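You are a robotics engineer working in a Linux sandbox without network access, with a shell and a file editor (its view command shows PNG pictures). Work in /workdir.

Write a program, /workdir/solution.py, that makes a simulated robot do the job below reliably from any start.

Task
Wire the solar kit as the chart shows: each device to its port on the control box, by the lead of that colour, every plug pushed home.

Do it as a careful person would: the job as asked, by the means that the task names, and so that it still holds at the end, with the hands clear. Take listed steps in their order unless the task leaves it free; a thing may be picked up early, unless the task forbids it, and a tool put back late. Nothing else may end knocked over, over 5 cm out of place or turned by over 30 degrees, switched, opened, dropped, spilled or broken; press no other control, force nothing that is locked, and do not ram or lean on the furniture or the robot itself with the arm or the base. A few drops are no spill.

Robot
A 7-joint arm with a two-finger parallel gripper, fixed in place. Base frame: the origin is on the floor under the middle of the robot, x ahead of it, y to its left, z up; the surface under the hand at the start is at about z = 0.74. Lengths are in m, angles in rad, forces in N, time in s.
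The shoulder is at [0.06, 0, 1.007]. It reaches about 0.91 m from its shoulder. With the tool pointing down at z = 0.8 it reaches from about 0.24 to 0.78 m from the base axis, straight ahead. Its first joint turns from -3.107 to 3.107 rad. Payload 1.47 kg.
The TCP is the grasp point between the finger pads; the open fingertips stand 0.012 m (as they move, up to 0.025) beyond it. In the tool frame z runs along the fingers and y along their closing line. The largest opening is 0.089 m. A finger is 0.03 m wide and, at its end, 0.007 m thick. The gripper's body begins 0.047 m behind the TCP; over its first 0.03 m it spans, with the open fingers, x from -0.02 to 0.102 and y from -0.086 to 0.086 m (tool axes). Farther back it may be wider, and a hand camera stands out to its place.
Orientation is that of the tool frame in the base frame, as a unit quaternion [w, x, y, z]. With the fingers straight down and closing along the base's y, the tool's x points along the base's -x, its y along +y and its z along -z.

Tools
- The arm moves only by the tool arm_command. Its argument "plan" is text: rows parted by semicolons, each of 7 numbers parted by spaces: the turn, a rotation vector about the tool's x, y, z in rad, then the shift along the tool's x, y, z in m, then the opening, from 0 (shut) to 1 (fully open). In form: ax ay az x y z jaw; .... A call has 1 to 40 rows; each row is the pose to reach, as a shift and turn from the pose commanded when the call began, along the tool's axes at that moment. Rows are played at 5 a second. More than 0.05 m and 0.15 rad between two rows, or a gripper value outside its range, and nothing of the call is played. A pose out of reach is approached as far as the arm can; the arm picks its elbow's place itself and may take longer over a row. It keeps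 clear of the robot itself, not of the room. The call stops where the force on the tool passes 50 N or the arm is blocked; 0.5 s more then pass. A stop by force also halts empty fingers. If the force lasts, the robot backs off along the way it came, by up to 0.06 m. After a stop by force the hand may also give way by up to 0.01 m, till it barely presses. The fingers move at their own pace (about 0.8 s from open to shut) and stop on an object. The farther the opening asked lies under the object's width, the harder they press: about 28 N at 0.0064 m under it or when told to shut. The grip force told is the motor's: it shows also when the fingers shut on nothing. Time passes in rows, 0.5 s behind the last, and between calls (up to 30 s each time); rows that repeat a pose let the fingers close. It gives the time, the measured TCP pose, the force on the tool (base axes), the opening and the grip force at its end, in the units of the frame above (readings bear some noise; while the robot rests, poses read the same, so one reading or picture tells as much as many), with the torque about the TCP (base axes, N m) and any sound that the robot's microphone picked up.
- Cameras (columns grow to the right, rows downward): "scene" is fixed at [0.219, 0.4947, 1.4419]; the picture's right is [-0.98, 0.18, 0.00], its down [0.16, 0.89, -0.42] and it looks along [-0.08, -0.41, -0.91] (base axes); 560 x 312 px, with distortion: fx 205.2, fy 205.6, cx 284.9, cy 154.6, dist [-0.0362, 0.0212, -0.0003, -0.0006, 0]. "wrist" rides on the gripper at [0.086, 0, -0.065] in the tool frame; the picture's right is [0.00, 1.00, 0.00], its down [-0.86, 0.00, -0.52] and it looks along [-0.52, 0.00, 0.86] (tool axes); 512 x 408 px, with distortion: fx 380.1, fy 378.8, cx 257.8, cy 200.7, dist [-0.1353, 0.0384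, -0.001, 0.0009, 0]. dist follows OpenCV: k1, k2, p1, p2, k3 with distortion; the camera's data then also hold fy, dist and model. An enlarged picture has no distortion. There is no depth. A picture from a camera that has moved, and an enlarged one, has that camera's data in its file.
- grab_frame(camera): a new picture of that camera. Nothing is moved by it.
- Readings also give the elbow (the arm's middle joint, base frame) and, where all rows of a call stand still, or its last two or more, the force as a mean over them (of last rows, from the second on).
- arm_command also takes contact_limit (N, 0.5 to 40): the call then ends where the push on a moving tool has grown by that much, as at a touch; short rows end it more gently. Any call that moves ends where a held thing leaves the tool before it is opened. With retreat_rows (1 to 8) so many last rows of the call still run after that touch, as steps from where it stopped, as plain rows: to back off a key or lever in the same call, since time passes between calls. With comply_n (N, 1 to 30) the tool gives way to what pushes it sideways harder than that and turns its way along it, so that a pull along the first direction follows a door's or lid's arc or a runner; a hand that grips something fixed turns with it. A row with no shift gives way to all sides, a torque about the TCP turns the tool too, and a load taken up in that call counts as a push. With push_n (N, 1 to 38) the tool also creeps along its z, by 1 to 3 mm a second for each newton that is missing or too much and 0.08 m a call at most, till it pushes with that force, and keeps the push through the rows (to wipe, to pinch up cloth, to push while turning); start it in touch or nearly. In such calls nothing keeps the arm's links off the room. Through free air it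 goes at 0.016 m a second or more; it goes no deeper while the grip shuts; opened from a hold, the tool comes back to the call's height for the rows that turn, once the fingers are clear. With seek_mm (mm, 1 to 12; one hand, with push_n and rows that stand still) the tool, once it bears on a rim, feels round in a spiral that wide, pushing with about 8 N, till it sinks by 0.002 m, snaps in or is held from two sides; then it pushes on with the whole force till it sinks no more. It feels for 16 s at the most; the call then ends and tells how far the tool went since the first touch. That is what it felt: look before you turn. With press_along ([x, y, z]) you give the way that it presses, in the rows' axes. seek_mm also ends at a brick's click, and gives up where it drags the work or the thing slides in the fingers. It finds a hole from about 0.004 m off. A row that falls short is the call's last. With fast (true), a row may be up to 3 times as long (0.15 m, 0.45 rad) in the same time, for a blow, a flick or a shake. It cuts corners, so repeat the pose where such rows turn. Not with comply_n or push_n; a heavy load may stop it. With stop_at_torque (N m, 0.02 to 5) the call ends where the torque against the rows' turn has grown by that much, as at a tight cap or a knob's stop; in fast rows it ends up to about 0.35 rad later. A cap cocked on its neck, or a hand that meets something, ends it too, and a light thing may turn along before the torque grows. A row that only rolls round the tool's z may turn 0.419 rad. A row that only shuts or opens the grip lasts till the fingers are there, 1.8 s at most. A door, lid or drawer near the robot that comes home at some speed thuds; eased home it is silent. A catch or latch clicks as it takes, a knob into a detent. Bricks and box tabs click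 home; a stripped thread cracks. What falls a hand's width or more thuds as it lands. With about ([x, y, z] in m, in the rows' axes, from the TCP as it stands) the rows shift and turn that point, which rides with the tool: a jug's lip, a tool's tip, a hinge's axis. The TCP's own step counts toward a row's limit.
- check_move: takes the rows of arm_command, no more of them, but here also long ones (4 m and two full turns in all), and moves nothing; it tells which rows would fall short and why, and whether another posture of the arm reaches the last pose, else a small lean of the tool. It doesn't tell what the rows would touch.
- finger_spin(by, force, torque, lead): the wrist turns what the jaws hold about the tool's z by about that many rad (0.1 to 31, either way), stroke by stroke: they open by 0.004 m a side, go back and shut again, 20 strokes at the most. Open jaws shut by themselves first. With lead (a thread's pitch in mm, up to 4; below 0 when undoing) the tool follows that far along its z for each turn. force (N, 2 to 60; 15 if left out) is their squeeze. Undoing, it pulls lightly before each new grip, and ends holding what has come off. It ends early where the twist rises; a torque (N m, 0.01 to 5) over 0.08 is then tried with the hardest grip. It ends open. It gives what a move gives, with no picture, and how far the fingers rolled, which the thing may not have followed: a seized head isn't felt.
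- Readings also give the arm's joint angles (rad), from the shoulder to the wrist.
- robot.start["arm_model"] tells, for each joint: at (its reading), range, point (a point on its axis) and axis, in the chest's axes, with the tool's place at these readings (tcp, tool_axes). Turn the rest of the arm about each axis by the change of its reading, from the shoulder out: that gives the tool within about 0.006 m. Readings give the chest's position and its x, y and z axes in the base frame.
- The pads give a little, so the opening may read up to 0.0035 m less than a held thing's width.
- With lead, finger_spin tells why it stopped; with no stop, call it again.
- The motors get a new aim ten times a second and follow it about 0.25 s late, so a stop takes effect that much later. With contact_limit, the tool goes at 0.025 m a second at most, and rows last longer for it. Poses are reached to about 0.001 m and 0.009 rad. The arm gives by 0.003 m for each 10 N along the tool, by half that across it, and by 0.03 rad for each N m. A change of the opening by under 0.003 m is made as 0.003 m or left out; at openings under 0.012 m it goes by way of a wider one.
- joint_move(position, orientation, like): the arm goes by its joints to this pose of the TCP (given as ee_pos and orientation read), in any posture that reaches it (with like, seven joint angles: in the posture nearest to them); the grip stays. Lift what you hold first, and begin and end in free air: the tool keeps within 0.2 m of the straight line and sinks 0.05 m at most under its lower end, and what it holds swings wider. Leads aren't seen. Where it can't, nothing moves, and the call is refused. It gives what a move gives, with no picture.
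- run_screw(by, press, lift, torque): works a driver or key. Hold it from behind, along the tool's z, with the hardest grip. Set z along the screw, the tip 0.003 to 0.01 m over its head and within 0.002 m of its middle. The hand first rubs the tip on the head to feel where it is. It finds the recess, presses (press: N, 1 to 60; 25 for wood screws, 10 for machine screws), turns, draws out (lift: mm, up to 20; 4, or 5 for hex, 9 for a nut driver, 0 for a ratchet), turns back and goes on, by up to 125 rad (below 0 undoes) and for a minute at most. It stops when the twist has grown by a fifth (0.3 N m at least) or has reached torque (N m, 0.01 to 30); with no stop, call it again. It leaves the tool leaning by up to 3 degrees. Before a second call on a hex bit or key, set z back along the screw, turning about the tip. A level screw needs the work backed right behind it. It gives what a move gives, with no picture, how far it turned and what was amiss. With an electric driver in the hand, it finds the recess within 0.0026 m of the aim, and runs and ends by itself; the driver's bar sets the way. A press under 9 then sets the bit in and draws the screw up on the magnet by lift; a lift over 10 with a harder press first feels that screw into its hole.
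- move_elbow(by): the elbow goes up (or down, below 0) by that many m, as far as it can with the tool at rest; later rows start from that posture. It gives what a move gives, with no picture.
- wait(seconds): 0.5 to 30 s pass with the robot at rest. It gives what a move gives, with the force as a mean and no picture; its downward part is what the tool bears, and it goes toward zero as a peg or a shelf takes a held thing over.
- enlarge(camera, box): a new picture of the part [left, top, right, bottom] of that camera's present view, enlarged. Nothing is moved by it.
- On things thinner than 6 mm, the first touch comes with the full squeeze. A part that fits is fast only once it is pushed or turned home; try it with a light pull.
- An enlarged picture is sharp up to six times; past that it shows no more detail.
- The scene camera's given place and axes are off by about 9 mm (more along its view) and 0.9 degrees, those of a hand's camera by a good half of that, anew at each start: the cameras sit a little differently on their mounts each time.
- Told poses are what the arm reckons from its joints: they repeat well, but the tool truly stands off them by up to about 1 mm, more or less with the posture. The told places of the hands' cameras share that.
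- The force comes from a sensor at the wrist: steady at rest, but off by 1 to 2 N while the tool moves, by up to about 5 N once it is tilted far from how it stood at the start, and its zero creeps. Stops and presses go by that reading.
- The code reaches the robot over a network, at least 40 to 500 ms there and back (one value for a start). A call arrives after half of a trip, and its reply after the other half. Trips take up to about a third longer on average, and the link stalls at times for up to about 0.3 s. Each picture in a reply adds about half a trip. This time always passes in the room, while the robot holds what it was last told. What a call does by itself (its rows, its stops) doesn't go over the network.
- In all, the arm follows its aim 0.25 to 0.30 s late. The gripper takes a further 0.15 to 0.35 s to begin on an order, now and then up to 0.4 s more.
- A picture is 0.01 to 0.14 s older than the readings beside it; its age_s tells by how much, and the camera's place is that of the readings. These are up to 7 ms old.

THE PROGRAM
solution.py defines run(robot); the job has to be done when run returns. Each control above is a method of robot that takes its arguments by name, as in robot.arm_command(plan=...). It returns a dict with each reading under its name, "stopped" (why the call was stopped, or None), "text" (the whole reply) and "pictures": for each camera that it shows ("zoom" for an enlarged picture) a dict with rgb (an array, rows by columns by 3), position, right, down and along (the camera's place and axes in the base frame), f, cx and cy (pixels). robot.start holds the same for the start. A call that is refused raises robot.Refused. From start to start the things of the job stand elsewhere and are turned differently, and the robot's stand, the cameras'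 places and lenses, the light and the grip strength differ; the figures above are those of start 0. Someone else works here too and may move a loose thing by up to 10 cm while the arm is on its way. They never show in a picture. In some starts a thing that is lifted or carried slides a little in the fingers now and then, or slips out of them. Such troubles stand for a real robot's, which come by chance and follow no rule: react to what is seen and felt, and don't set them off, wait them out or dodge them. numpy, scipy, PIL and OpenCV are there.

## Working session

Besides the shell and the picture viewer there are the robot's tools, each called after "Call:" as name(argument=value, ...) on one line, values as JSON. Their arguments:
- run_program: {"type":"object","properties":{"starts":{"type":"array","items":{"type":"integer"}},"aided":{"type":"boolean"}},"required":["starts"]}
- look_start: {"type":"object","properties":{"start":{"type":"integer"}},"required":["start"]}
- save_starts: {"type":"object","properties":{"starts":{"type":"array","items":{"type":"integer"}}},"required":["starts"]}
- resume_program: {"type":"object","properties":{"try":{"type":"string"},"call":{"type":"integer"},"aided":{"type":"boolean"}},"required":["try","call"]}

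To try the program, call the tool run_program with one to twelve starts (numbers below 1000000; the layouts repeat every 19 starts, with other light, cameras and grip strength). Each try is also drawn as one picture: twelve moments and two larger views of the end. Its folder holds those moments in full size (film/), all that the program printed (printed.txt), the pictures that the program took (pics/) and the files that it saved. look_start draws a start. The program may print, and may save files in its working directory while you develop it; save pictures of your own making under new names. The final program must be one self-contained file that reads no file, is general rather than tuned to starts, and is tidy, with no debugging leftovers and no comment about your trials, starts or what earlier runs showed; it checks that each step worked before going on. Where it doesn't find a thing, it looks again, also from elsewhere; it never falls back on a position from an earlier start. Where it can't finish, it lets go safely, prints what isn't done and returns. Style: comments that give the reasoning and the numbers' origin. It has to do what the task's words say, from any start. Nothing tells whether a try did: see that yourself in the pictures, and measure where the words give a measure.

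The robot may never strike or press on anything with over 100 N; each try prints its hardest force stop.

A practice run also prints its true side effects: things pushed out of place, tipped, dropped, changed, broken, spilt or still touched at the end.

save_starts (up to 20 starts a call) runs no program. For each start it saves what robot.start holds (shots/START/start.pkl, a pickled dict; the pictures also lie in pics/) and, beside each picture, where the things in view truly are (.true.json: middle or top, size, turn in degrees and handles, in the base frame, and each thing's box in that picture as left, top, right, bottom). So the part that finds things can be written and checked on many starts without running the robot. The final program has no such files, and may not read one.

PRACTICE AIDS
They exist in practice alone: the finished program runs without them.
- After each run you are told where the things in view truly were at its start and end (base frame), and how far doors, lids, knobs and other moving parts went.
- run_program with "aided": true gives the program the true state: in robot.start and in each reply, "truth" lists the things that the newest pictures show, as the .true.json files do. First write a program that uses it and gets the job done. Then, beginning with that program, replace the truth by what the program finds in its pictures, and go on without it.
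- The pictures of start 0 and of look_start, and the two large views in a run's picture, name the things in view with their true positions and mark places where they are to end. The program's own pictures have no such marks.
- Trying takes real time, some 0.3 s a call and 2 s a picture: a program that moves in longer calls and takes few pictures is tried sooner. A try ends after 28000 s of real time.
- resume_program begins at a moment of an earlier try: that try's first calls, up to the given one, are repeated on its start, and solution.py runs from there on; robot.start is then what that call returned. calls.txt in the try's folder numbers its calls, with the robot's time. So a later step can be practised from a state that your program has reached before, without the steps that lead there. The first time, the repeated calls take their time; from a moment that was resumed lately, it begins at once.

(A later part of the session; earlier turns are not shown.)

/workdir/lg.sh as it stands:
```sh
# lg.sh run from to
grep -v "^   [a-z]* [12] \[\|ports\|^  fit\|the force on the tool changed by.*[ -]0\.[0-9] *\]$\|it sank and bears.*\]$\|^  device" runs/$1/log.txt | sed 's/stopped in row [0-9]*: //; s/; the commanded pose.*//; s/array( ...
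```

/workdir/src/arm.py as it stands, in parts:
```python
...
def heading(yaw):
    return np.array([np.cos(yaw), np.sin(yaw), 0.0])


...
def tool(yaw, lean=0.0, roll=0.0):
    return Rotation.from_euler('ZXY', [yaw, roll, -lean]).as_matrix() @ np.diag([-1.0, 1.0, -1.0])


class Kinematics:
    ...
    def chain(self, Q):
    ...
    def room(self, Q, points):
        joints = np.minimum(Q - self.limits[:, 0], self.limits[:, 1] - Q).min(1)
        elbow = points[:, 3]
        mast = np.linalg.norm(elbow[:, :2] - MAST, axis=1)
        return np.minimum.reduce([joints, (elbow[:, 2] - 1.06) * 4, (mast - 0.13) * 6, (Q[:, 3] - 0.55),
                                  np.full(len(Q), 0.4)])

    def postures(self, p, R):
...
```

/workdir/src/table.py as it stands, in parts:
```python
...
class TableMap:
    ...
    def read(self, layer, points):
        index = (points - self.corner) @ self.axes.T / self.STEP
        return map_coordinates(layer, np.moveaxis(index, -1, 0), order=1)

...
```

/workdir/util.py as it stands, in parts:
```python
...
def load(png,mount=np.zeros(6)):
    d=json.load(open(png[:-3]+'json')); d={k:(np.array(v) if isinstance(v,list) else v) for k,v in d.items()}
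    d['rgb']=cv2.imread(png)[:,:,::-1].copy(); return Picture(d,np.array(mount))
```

View /workdir/v/b.png

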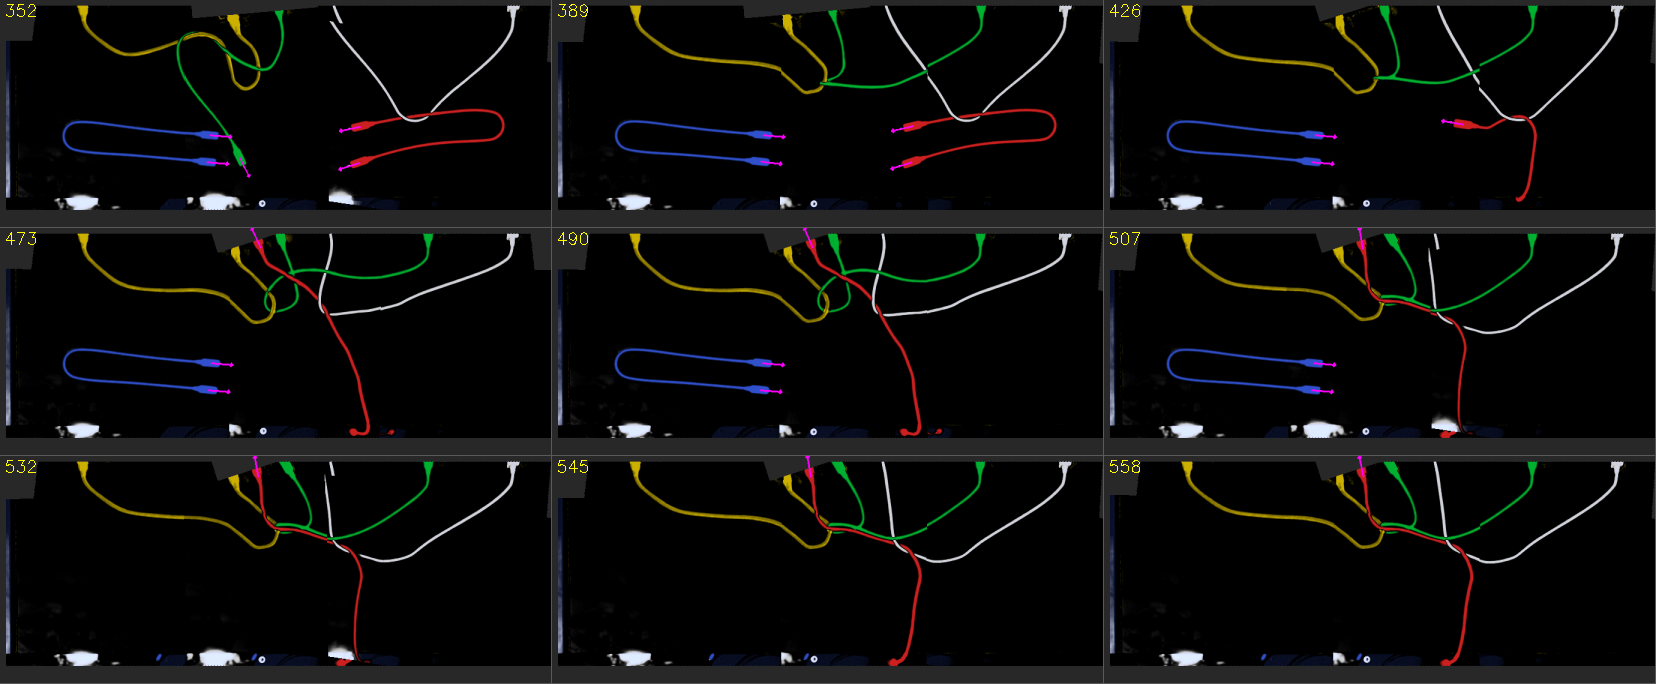

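View /workdir/v/a.png

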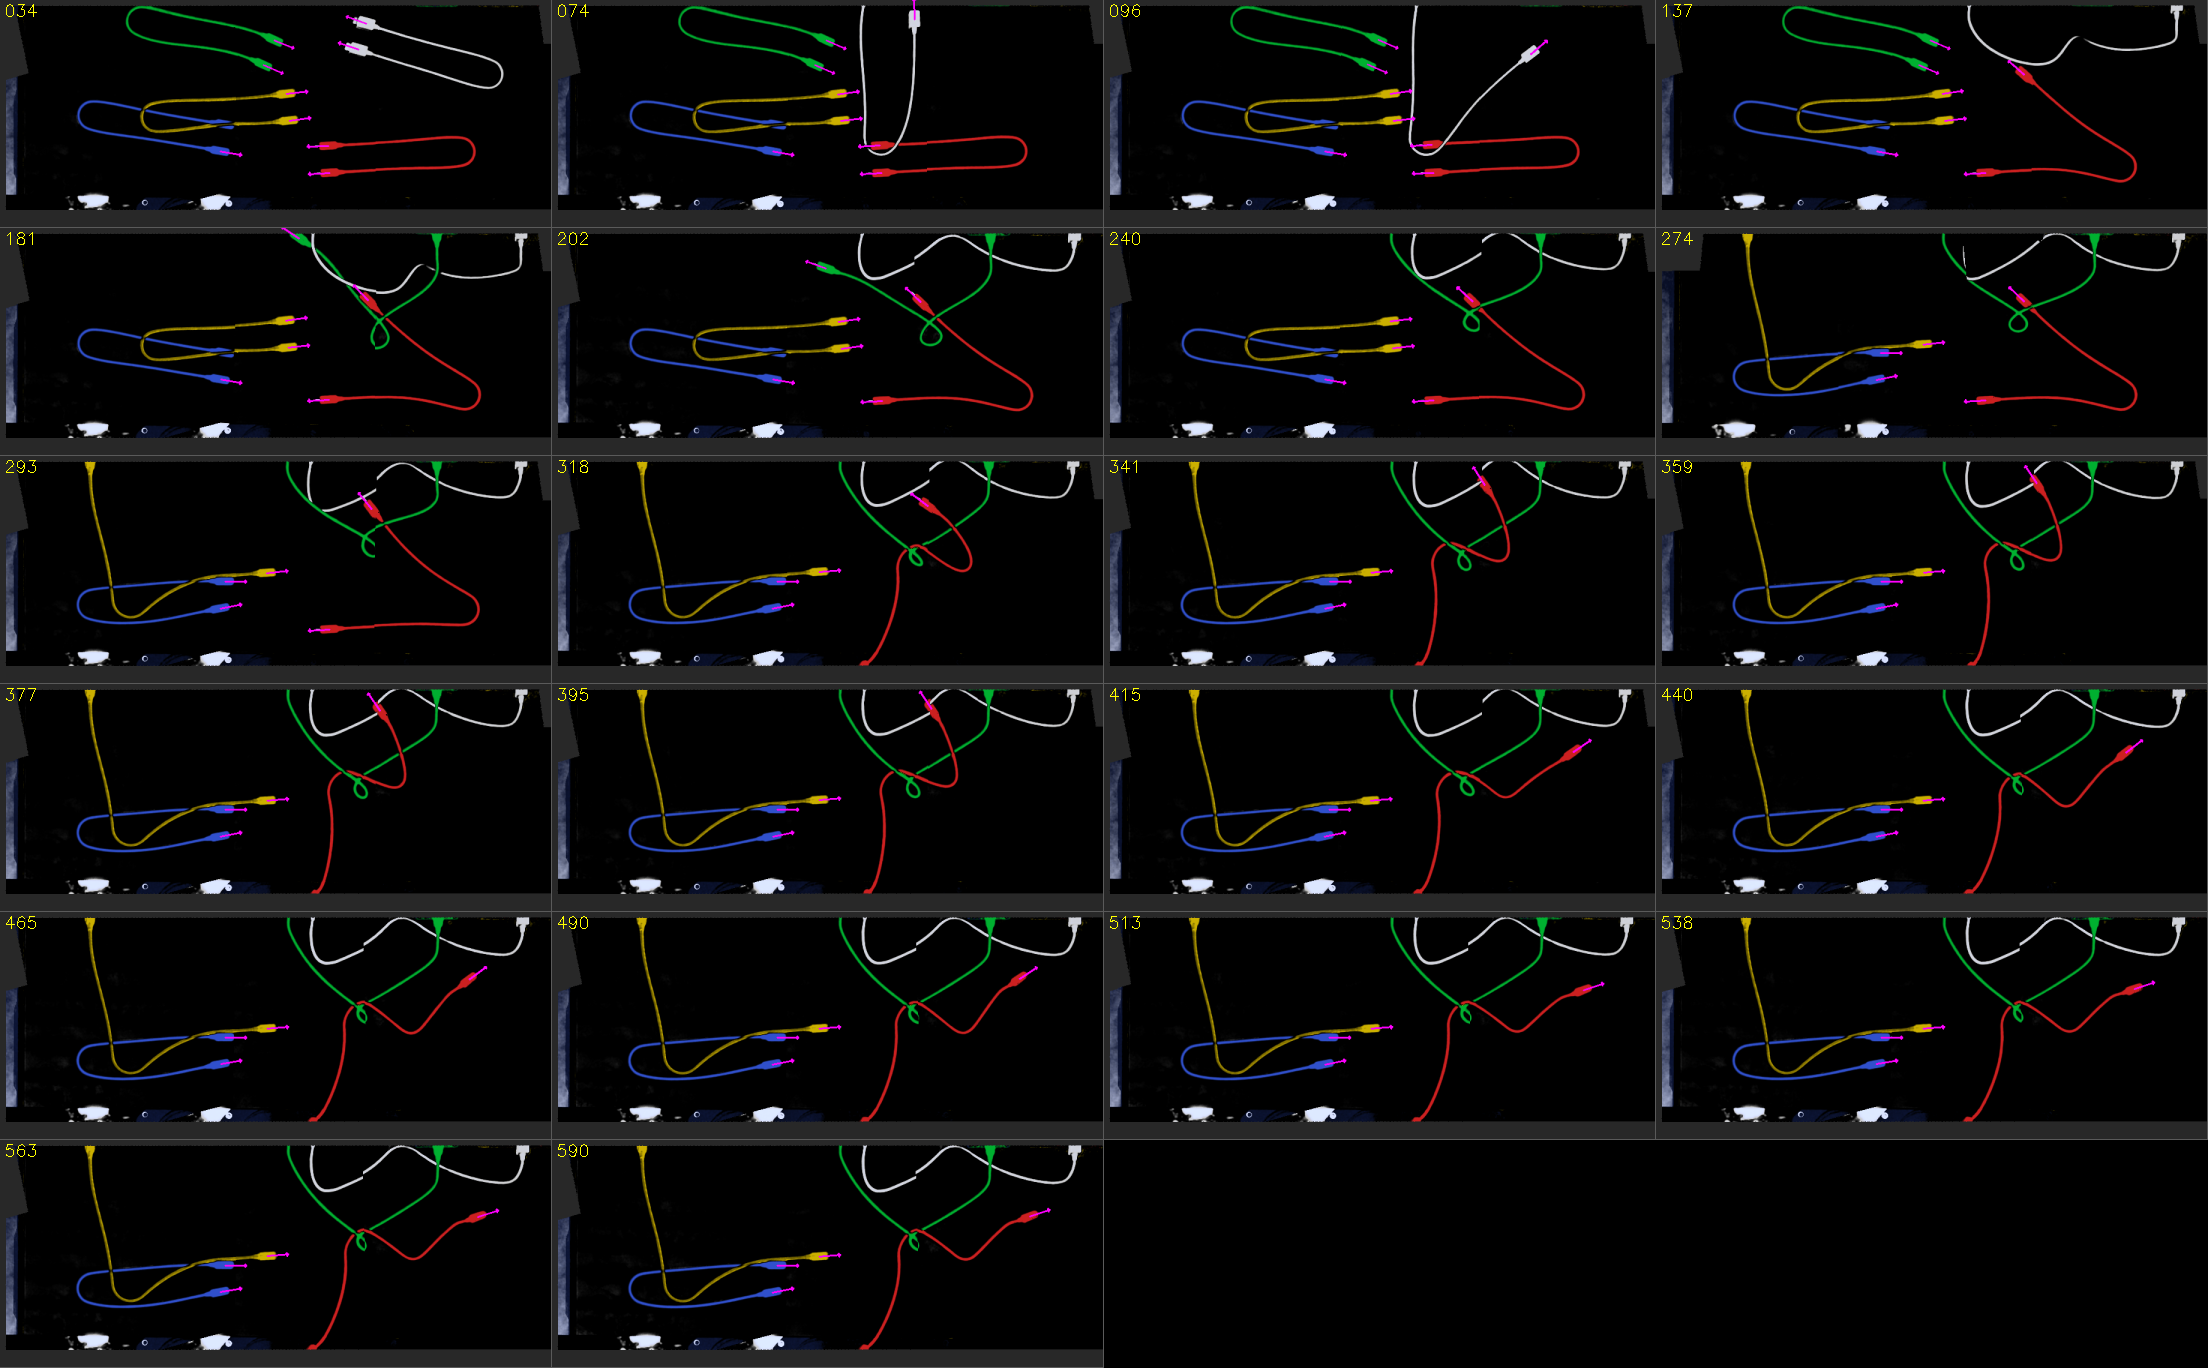

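```bash
cd /workdir && grep -n "measure\|DOUBT" runs/021_start9/log.txt | head -14 | cut -c1-200; grep -n "measure\|DOUBT" runs/021_start12/log.txt | head -20 | cut -c1-200; grep -n "enlarge" runs/021_start9/calls.txt | sed -n 18,28p | cut -c1-120; ls runs/021_start9/pics | grep -i zoom | grep png | tr '\n' ' '; grep "device" runs/021_start*/log.txt | cut -c1-80
```

```text
28:  measure USB port [('0.94', None, array([0.0013, 0.0005, 0.    ]))]
64:  measure radio [('0.81', 'brown', array([-0.0015,  0.0026,  0.    ]))]
92:  measure desk fan [('0.91', 'teal', array([0.0001, 0.0031, 0.    ]))]
129:  measure FAN port [('0.94', 'dark', array([-0.0015, -0.    ,  0.    ]))]
152:  measure solar panel [('0.94', 'dark', array([0.0006, 0.0024, 0.    ]))]
179:DOUBT LAMP 1 port
188:DOUBT LAMP 1 port
225:DOUBT LAMP 1 port
234:DOUBT LAMP 1 port
243:DOUBT LAMP 1 port
258:DOUBT LAMP 1 port
267:DOUBT LAMP 1 port
276:DOUBT LAMP 1 port
28:  measure radio [('0.84', 'brown', array([-0.0007,  0.0007,  0.    ]))]
58:  measure solar panel [('0.97', 'dark', array([-0.0009,  0.0001,  0.    ]))]
87:  measure SOLAR port [('0.92', 'dark', array([-0.0005, -0.0003,  0.    ]))]
118:  measure desk fan [('0.96', 'teal', array([-0.0019, -0.0005,  0.    ]))]
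148:DOUBT FAN port
166:DOUBT FAN port
176:DOUBT FAN port
186:DOUBT FAN port
203:DOUBT FAN port
213:DOUBT FAN port
223:DOUBT FAN port
256:DOUBT FAN port
266:DOUBT FAN port
276:DOUBT FAN port
206:206 364.7 s enlarge
213:213 380.4 s enlarge
230:230 399.9 s enlarge
242:242 420.3 s enlarge
249:249 446.1 s enlarge
264:264 463.6 s enlarge
297:297 525.0 s enlarge
322:322 592.5 s enlarge
345:345 661.1 s enlarge
363:363 694.7 s enlarge
381:381 728.2 s enlarge
005_zoom.png 008_zoom.png 012_zoom.png 018_zoom.png 020_zoom.png 023_zoom.png 028_zoom.png 030_zoom.png 047_zoom.png 056_zoom.png 079_zoom.png 123_zoom.png 132_zoom.png 155_zoom.png 167_zoom.png 175_zoom.png 202_zoom.png 241_zoom.png 248_zoom.png 266_zoom.png 279_zoom.png 287_zoom.png 303_zoom.png 338_zoom.png 366_zoom.png 391_zoom.png 409_zoom.png 428_zoom.png 468_zoom.png 495_zoom.png 521_zoom.png 571_zoom.png 598_zoom.png 624_zoom.png runs/021_start0/log.txt:  device solar panel [0.0005 0.2908] 0.84
runs/021_start0/log.txt:  device round lamp [-0.0004  0.1708] 0.95
runs/021_start0/log.txt:  device tube lamp [ 0.0004 -0.17  ] 0.97
runs/021_start0/log.txt:  device desk fan [-0.0003 -0.2799] 0.95
runs/021_start0/log.txt:  device radio [-0.0006 -0.4091] 0.91
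runs/021_start1/log.txt:  device solar panel [-0.0001  0.2956] 0.90
runs/021_start1/log.txt:  device round lamp [0.0002 0.1754] 0.97
runs/021_start1/log.txt:  device tube lamp [-0.0003 -0.1657] 0.97
runs/021_start1/log.txt:  device desk fan [ 0.0003 -0.2759] 0.96
runs/021_start1/log.txt:  device radio [ 0.0001 -0.4062] 0.94
runs/021_start12/log.txt:  device solar panel [0.0004 0.2889] 0.87
runs/021_start12/log.txt:  device round lamp [-0.0003  0.1689] 0.98
runs/021_start12/log.txt:  device tube lamp [ 0.0003 -0.1709] 0.97
runs/021_start12/log.txt:  device desk fan [-0.0002 -0.2812] 0.95
runs/021_start12/log.txt:  device radio [-0.0004 -0.4113] 0.91
runs/021_start4/log.txt:  device solar panel [-0.0002  0.2813] 0.91
runs/021_start4/log.txt:  device round lamp [0.0002 0.1614] 0.99
runs/021_start4/log.txt:  device tube lamp [-0.0003 -0.1781] 0.97
runs/021_start4/log.txt:  device desk fan [ 0.0002 -0.288 ] 0.97
runs/021_start4/log.txt:  device radio [ 0.     -0.4186] 0.92
runs/021_start7/log.txt:  device solar panel [0.0005 0.2918] 0.78
runs/021_start7/log.txt:  device round lamp [-0.0004  0.1723] 0.93
runs/021_start7/log.txt:  device tube lamp [ 0.0006 -0.1659] 0.97
runs/021_start7/log.txt:  device desk fan [-0.0004 -0.2757] 0.96
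runs/021_start7/log.txt:  device radio [-0.0005 -0.4058] 0.92
runs/021_start9/log.txt:  device solar panel [0.0006 0.283 ] 0.73
runs/021_start9/log.txt:  device round lamp [-0.0002  0.1628] 0.93
runs/021_start9/log.txt:  device tube lamp [ 0.0002 -0.1781] 0.71
runs/021_start9/log.txt:  device desk fan [ 0.     -0.2882] 0.93
runs/021_start9/log.txt:  device radio [-0.0003 -0.4172] 0.90
```

```bash
cd /workdir && ls shots | tr '\n' ' '; python3 - <<'E'
import json,glob
f=glob.glob('/workdir/shots/9/pics/*scene*.true.json')+glob.glob('/workdir/shots/9/*scene*.true.json')
d=json.load(open(f[0]))
for t in (d if isinstance(d,list) else d.get('things',d)): print(json.dumps(t)[:260])
E
```

```text
0 1 10 11 12 13 14 15 16 17 18 2 3 4 5 6 7 8 9 {"name": "yellow lead", "centre": [0.375, 0.085, 0.746], "corners": [[0.353, 0.184, 0.743], [0.361, -0.033, 0.746], [0.406, -0.028, 0.746], [0.383, 0.185, 0.746]], "top_z": 0.755, "box": [374, 204, 427, 235]}
{"name": "yellow plug", "centre": [0.364, -0.054, 0.746], "size": [0.013, 0.013, 0.048], "yaw": -174.0, "tilt": 90, "foot_top_z": [0.74, 0.753], "box": [425, 207, 435, 214]}
{"name": "yellow plug", "centre": [0.408, -0.05, 0.746], "size": [0.013, 0.013, 0.048], "yaw": -174.0, "tilt": 90, "foot_top_z": [0.74, 0.753], "box": [415, 199, 424, 205]}
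{"name": "red lead", "centre": [0.308, -0.259, 0.742], "corners": [[0.279, -0.145, 0.746], [0.297, -0.358, 0.742], [0.331, -0.356, 0.742], [0.323, -0.142, 0.746]], "top_z": 0.746, "box": [458, 195, 503, 222]}
{"name": "red plug", "centre": [0.277, -0.123, 0.746], "size": [0.013, 0.013, 0.048], "yaw": 3.0, "tilt": 90, "foot_top_z": [0.74, 0.753], "box": [459, 220, 469, 227]}
{"name": "red plug", "centre": [0.322, -0.12, 0.746], "size": [0.013, 0.013, 0.048], "yaw": 3.0, "tilt": 90, "foot_top_z": [0.74, 0.753], "box": [447, 211, 458, 217]}
{"name": "blue lead", "centre": [0.358, 0.191, 0.742], "corners": [[0.316, 0.081, 0.746], [0.361, 0.074, 0.746], [0.391, 0.286, 0.742], [0.357, 0.291, 0.742]], "top_z": 0.746, "box": [348, 221, 411, 244]}
{"name": "blue plug", "centre": [0.313, 0.06, 0.746], "size": [0.013, 0.013, 0.048], "yaw": 170.0, "tilt": 90, "foot_top_z": [0.74, 0.753], "box": [411, 228, 423, 234]}
{"name": "blue plug", "centre": [0.357, 0.052, 0.746], "size": [0.013, 0.013, 0.048], "yaw": 170.0, "tilt": 90, "foot_top_z": [0.74, 0.753], "box": [403, 218, 415, 223]}
{"name": "green lead", "centre": [0.513, 0.111, 0.742], "corners": [[0.465, 0.009, 0.746], [0.506, -0.01, 0.746], [0.55, 0.204, 0.742], [0.516, 0.211, 0.742]], "top_z": 0.746, "box": [344, 187, 398, 203]}
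{"name": "green plug", "centre": [0.456, -0.011, 0.746], "size": [0.013, 0.013, 0.048], "yaw": 156.0, "tilt": 90, "foot_top_z": [0.74, 0.753], "box": [398, 194, 410, 198]}
{"name": "green plug", "centre": [0.497, -0.03, 0.746], "size": [0.013, 0.013, 0.048], "yaw": 156.0, "tilt": 90, "foot_top_z": [0.74, 0.753], "box": [395, 186, 406, 190]}
{"name": "white lead", "centre": [0.466, -0.308, 0.742], "corners": [[0.423, -0.398, 0.742], [0.455, -0.407, 0.742], [0.519, -0.202, 0.745], [0.475, -0.19, 0.745]], "top_z": 0.745, "box": [428, 172, 479, 182]}
{"name": "white plug", "centre": [0.481, -0.169, 0.745], "size": [0.017, 0.011, 0.047], "yaw": -16.0, "tilt": 90, "foot_top_z": [0.74, 0.751], "box": [423, 180, 434, 185]}
{"name": "white plug", "centre": [0.524, -0.182, 0.745], "size": [0.017, 0.011, 0.047], "yaw": -16.0, "tilt": 90, "foot_top_z": [0.74, 0.751], "box": [417, 172, 428, 177]}
{"name": "control box", "centre": [0.64, -0.029, 0.793], "size": [0.21, 0.11, 0.105], "yaw": -100.0, "tilt": 0, "foot_top_z": [0.74, 0.845], "box": [354, 140, 406, 178]}
```

View /workdir/runs/021_start9/film.png

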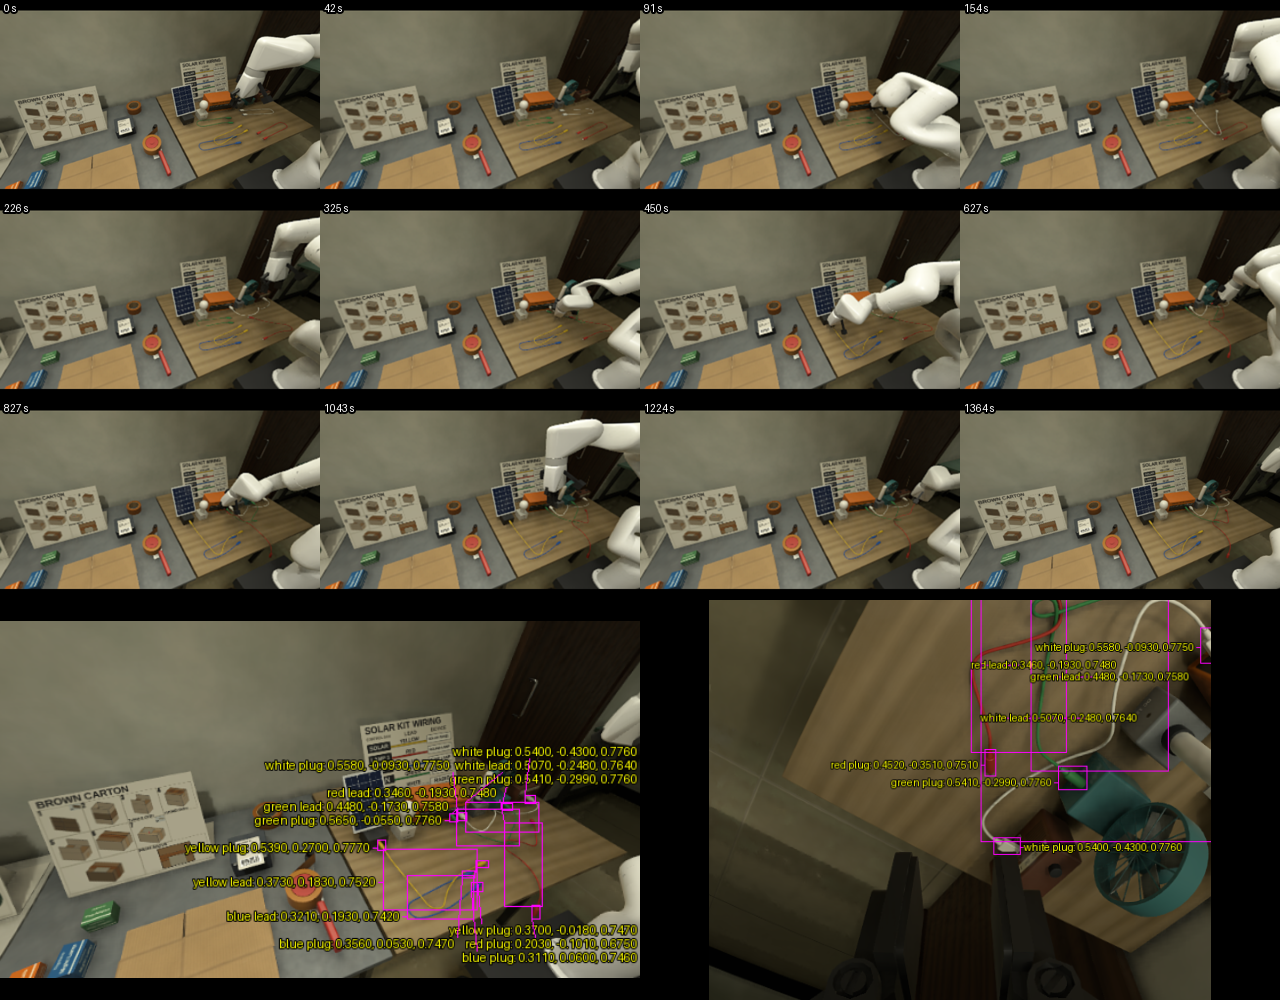

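```bash
cd /workdir && cat util.py && cat > t15.py <<'E'
exec(open('util.py').read())
import pickle,glob
S=pickle.load(open('runs/021_start9/state_034.pkl','rb')); K=Kinematics(S['start']); print(K.limits.T)
for z in (1.1,1.2,1.3):
  for lean in (0.3,0.7,1.1):
    row=[]
    for r in (0.3,0.38,0.46,0.54):
      for yaw in (0.4,1.5,3.0):
        p=np.array([r,0,z]); R=tool(yaw,lean); Q=K.postures(p,R)
        row.append('%.2f'%K.room(Q,K.chain(Q)[3]).max() if len(Q) else ' -  ')
      row.append('|')
    print(z,lean,*row)
for s in range(19):
    st=pickle.load(open(f'shots/{s}/start.pkl','rb'))
for f in sorted(glob.glob('runs/0[12][17]_*/')):
    g=sorted(glob.glob(f+'state*'))
    if not g: continue
    S=pickle.load(open(g[0],'rb')); print(f,S['origin'][:2],round(S['yaw'],2),'box u',round((S['box']-S['origin'])@heading(S['yaw']),3),'dyaw',round(S['box_yaw']-S['yaw'],2))
E
python3 t15.py
```

```text
for f in ('head','dev','arm','see','table','kit','plan','job'): exec(open(f'/workdir/src/{f}.py').read())
import json,glob
def load(png,mount=np.zeros(6)):
    d=json.load(open(png[:-3]+'json')); d={k:(np.array(v) if isinstance(v,list) else v) for k,v in d.items()}
    d['rgb']=cv2.imread(png)[:,:,::-1].copy(); return Picture(d,np.array(mount))
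[[-3.0543 -2.0246 -3.0543 -0.0524 -3.0543 -1.6581 -3.0543]
 [ 3.0543  2.0595  3.0543  3.1591  3.0543  3.1067  3.0543]]
1.1 0.3 0.37 0.40 0.40 | 0.34 0.40 0.40 | 0.37 0.40 0.40 | 0.40 0.40 0.40 |
1.1 0.7 0.20 0.40 0.40 | 0.40 0.40 0.40 | 0.40 0.40 0.40 | 0.40 0.40  -   |
1.1 1.1  -   0.40 0.40 | 0.20 0.40 0.40 | 0.39 0.40 0.12 | 0.40 0.40  -   |
1.2 0.3 0.34 0.40 0.40 | 0.34 0.40 0.40 | 0.38 0.40 0.40 | 0.40 0.40  -   |
1.2 0.7 0.38 0.40 0.40 | 0.40 0.40 0.40 | 0.40 0.40  -   | 0.40 0.40  -   |
1.2 1.1 0.08 0.40 0.40 | 0.39 0.40 0.39 | 0.40 0.40  -   | 0.40 0.40  -   |
1.3 0.3 0.32 0.40 0.40 | 0.34 0.40 0.23 | 0.40 0.40  -   | 0.40  -    -   |
1.3 0.7 0.35 0.40 0.33 | 0.37 0.40  -   | 0.40 0.40  -   | 0.40 0.27  -   |
1.3 1.1 0.31 0.40 0.29 | 0.40 0.40  -   | 0.40 0.40  -   | 0.40 0.40  -   |
runs/021_start0/ [0.553  0.1278] -0.0 box u 0.005 dyaw -0.17
runs/021_start1/ [0.5566 0.1257] -0.0 box u -0.005 dyaw 0.09
runs/021_start12/ [0.4417 0.4134] 0.79 box u 0.034 dyaw 0.1
runs/021_start4/ [0.4696 0.4549] 0.78 box u -0.005 dyaw 0.02
runs/021_start7/ [0.5519 0.0753] 0.0 box u 0.009 dyaw 0.35
runs/021_start9/ [ 0.5559 -0.0134] 0.0 box u 0.031 dyaw -0.18
```

```bash
cd /workdir && for r in runs/021_start*; do echo $r; grep "^>> plug\|insert\|lowered" $r/log.txt | awk '/^>>/{n=$4" "$(NF-7)" "$(NF-6)} /lowered/{l=$2} /insert/{print "  ",n,l,$0}' | sed 's/  */ /g; s/call.*//; s/insert//' | cut -c1-110; done; sh lg.sh 021_start9 | awk '/call 137/,/call 181/' | cut -c1-80
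```

```text
runs/021_start0
 green FAN port 0.0004  home end [ 0.1 0.4 -0.5] offset [0. 0. 0.0004] 
 green desk fan 0.0001  home end [0. 0.2 0.1] offset [0. 0. 0.0002] 
 yellow solar panel -0.0000  home end [0. 0.2 0.1] offset [0. 0. 0.] 
 yellow SOLAR port 0.0001  home end [-0.3 0.8 0.1] offset [0. 0. 0.] 
 white -0.1003] radio -0.0000  home end [3.7 0.5 0.8] offset [0. 0. 0.0002] 
 white USB port -0.0000  home end [5.4 0.2 0.2] offset [0. 0. 0.0001] 
 blue 2 port -0.0000  missed end [-7.7 0.3 -0.1] offset [0. 0. 0.] 
 blue 2 port -0.0000  home end [-0.3 1.1 -1.1] offset [0. 0. 0.002] 
 blue tube lamp 0.0002  home end [-0.2 0.4 -0.1] offset [0. 0. 0.0003] 
 red 1 port -0.0001  missed end [-6.5 0.3 -0. ] offset [0. 0. 0.] 
 red 1 port -0.0001  home end [ 0.3 0.8 -1. ] offset [0. 0. 0.002] 
runs/021_start1
 white USB port -0.0001  home end [1.7 0.1 1.1] offset [0. 0. 0.0001] 
 white ] radio -0.0004  home end [2.5 0.6 0.5] offset [0. 0. 0.] 
 yellow solar panel 0.0002  home end [-3.6 0.1 1.1] offset [0. 0. 0.0004] 
 yellow SOLAR port 0.0001  home end [-3.4 0.3 0.9] offset [0. 0. 0.0001] 
 green FAN port 0.0004  missed end [-10.3 0.2 0.5] offset [0. 0. 0.0004] 
 green FAN port 0.0004  stuck end [3.1 1.3 0.7] offset [0. 0. 0.0024] 
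 green desk fan 0.0006  missed end [-12. 0.5 0.7] offset [0. 0. 0.0005] 
 green desk fan 0.0006  home end [-4.6 0.6 -0.5] offset [0. 0. 0.0025] 
 red 1 port -0.0003  missed end [-9.2 0.4 0.1] offset [0. 0. 0.] 
 red 1 port -0.0003  home end [-2.3 0.3 -1.5] offset [0. 0. 0.002] 
runs/021_start12
 white -0.1621] radio 0.0002  home end [ 4.6 -0. 1.4] offset [0. 0. 0.0003] 
 yellow solar panel -0.0001  home end [ 1.5 -0.3 0.3] offset [0. 0. 0.] 
 yellow SOLAR port 0.0003  home end [-0.2 -0.5 0.3] offset [0. 0. 0.0002] 
 green desk fan 0.0001  home end [-0. -0.5 -0.2] offset [0. 0. 0.0001] 
runs/021_start4
 white -0.2356] radio -0.0002  home end [ 3.1 -0.3 0.7] offset [0. 0. 0.] 
 white USB port 0.0001  home end [ 2.7 -0.6 1.1] offset [0. 0. 0.] 
 green FAN port 0.0002  home end [-2.8 -0.7 0.7] offset [0. 0. 0.0002] 
 green desk fan -0.0000  missed end [-9.7 -0.7 0.2] offset [0. 0. 0.] 
 green desk fan -0.0000  home end [-1.8 -0.8 -0.6] offset [0. 0. 0.002] 
 red 1 port 0.0007  home end [ 0.1 -1.4 0.6] offset [0. 0. 0.0006] 
 red round lamp -0.0001  missed end [-9.5 -0.1 0.2] offset [0. 0. 0.] 
 red round lamp -0.0001  home end [-1.9 -1.1 -1. ] offset [0. 0. 0.002] 
 yellow solar panel 0.0003  missed end [-9.3 0.3 -0.5] offset [0. 0. 0.0002] 
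 yellow solar panel 0.0003  home end [ 0.6 -1.3 0.3] offset [0. 0. 0.0022] 
 yellow SOLAR port 0.0002  missed end [-9.1 -0.2 0.3] offset [0. 0. 0.0003] 
 yellow SOLAR port 0.0002  home end [-2.2 -1.2 -1. ] offset [0. 0. 0.0023] 
 blue 2 port 0.0001  home end [-1.5 -1.4 0.2] offset [0. 0. 0.0001] 
runs/021_start7
 white -0.1413] radio -0.0000  home end [ 3.5 -0.9 0.9] offset [0. 0. 0.0001] 
 green desk fan 0.0001  home end [-1.4 -0.6 -0.1] offset [0. 0. 0.0001] 
 green FAN port -0.0000  home end [ 0.4 -0.7 -0.2] offset [0. 0. 0.0002] 
 yellow solar panel 0.0001  home end [ 1.1 -1.1 0.4] offset [0. 0. 0.0003] 
 yellow SOLAR port 0.0002  home end [-1.5 -0.5 0.2] offset [0. 0. 0.0002] 
 red 1 port -0.0002  missed end [-7. -0.9 0.2] offset [0. 0. 0.] 
 red 1 port -0.0002  home end [-0.2 -1. -1. ] offset [0. 0. 0.002] 
 red round lamp 0.0001  home end [ 0.3 -0.6 0. ] offset [0. 0. 0.0001] 
 blue 2 port 0.0001  home end [ 1.5 -0.6 -0.1] offset [0. 0. 0.0002] 
 blue tube lamp 0.0001  missed end [-7.9 0.1 0.1] offset [0. 0. 0.0002] 
 blue tube lamp 0.0001  home end [-1.7 0.1 -0.8] offset [0. 0. 0.0022] 
runs/021_start9
 white USB port 0.0005  home end [ 2.6 -1.4 0.9] offset [0. 0. 0.0006] 
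 white ] radio -0.0003  home end [ 0.3 -1.3 0.3] offset [0. 0. 0.] 
 green desk fan 0.0003  missed end [-11.7 -0.8 0.4] offset [0. 0. 0.0005] 
 green desk fan 0.0003  home end [-3.9 -1.3 -0.8] offset [0. 0. 0.0025] 
 green FAN port 0.0004  home end [ 0.7 -1.4 -0. ] offset [0. 0. 0.0005] 
 yellow solar panel 0.0003  home end [-3.8 -1.5 0.2] offset [0. 0. 0.0002] 
>> plug in green [-0.0983 0.0013] desk fan t 233.2 call 137 real 327
 fit [ 0.0011 0.0016 -0.0074] mismatch 0.07 call 140
 lowered 0.0003 [-0.3 0.1 0.8]
 opening 0.0128
 measure desk fan [('0.91', 'teal', [0.0001, 0.0031, 0. ]))]
 [0.3 0.3 0.3] [0. 0. 0.]
 [ 1. -0.7 -0. ] [-2.8 1.1 1.7]
 [ 1.1 -0.8 -0.3] [-5.2 -0.5 0.6]
 [ 1.3 -1. -0.1] [-6.4 -1.1 1.1]
 [ 1.3 -0.8 -0.1] [-8.6 -1.9 0.9]
 insert missed end [-11.7 -0.8 0.4] offset [0. 0. 0.0005] call 154
 [ 0.6 -0.6 0.4] [0. 0. 0.]
 [ 1.1 -0.1 0.1] [-2.7 -0.6 -0.1]
 [ 1.4 -0.3 -0.5] [-4.5 -0.8 -0.2]
 [ 2.2 -0.2 -0.3] [-5.4 -1.5 -1.4]
 [ 3.4 -0.8 -0.2] [-6.4 -1.4 -1.3]
 [ 3.9 -0.6 -0.1] [-8.6 -0.8 -0.5]
 [ 4.2 -0.7 -0.3] [-10.3 -0.8 -0.5]
 [ 4.7 -0.7 -0. ] [-12.4 -1.2 0.4]
 [ 5.2 -0.4 0. ] [-14.1 -0.9 0. ]
 [ 7.8 -0.1 -0.1] [-13.3 -1.9 -0.4]
 HEARD : snap 168
 [ 9.1 0.2 -0.2] [-13.2 -3. -1.2]
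 insert home end [-3.9 -1.3 -0.8] offset [0. 0. 0.0025] call 168
 fit [0.0031 0.0006] mismatch 0.22 call 172
>> rake green [-0.0074 -0.0588] t 307.5 call 181 real 457
```

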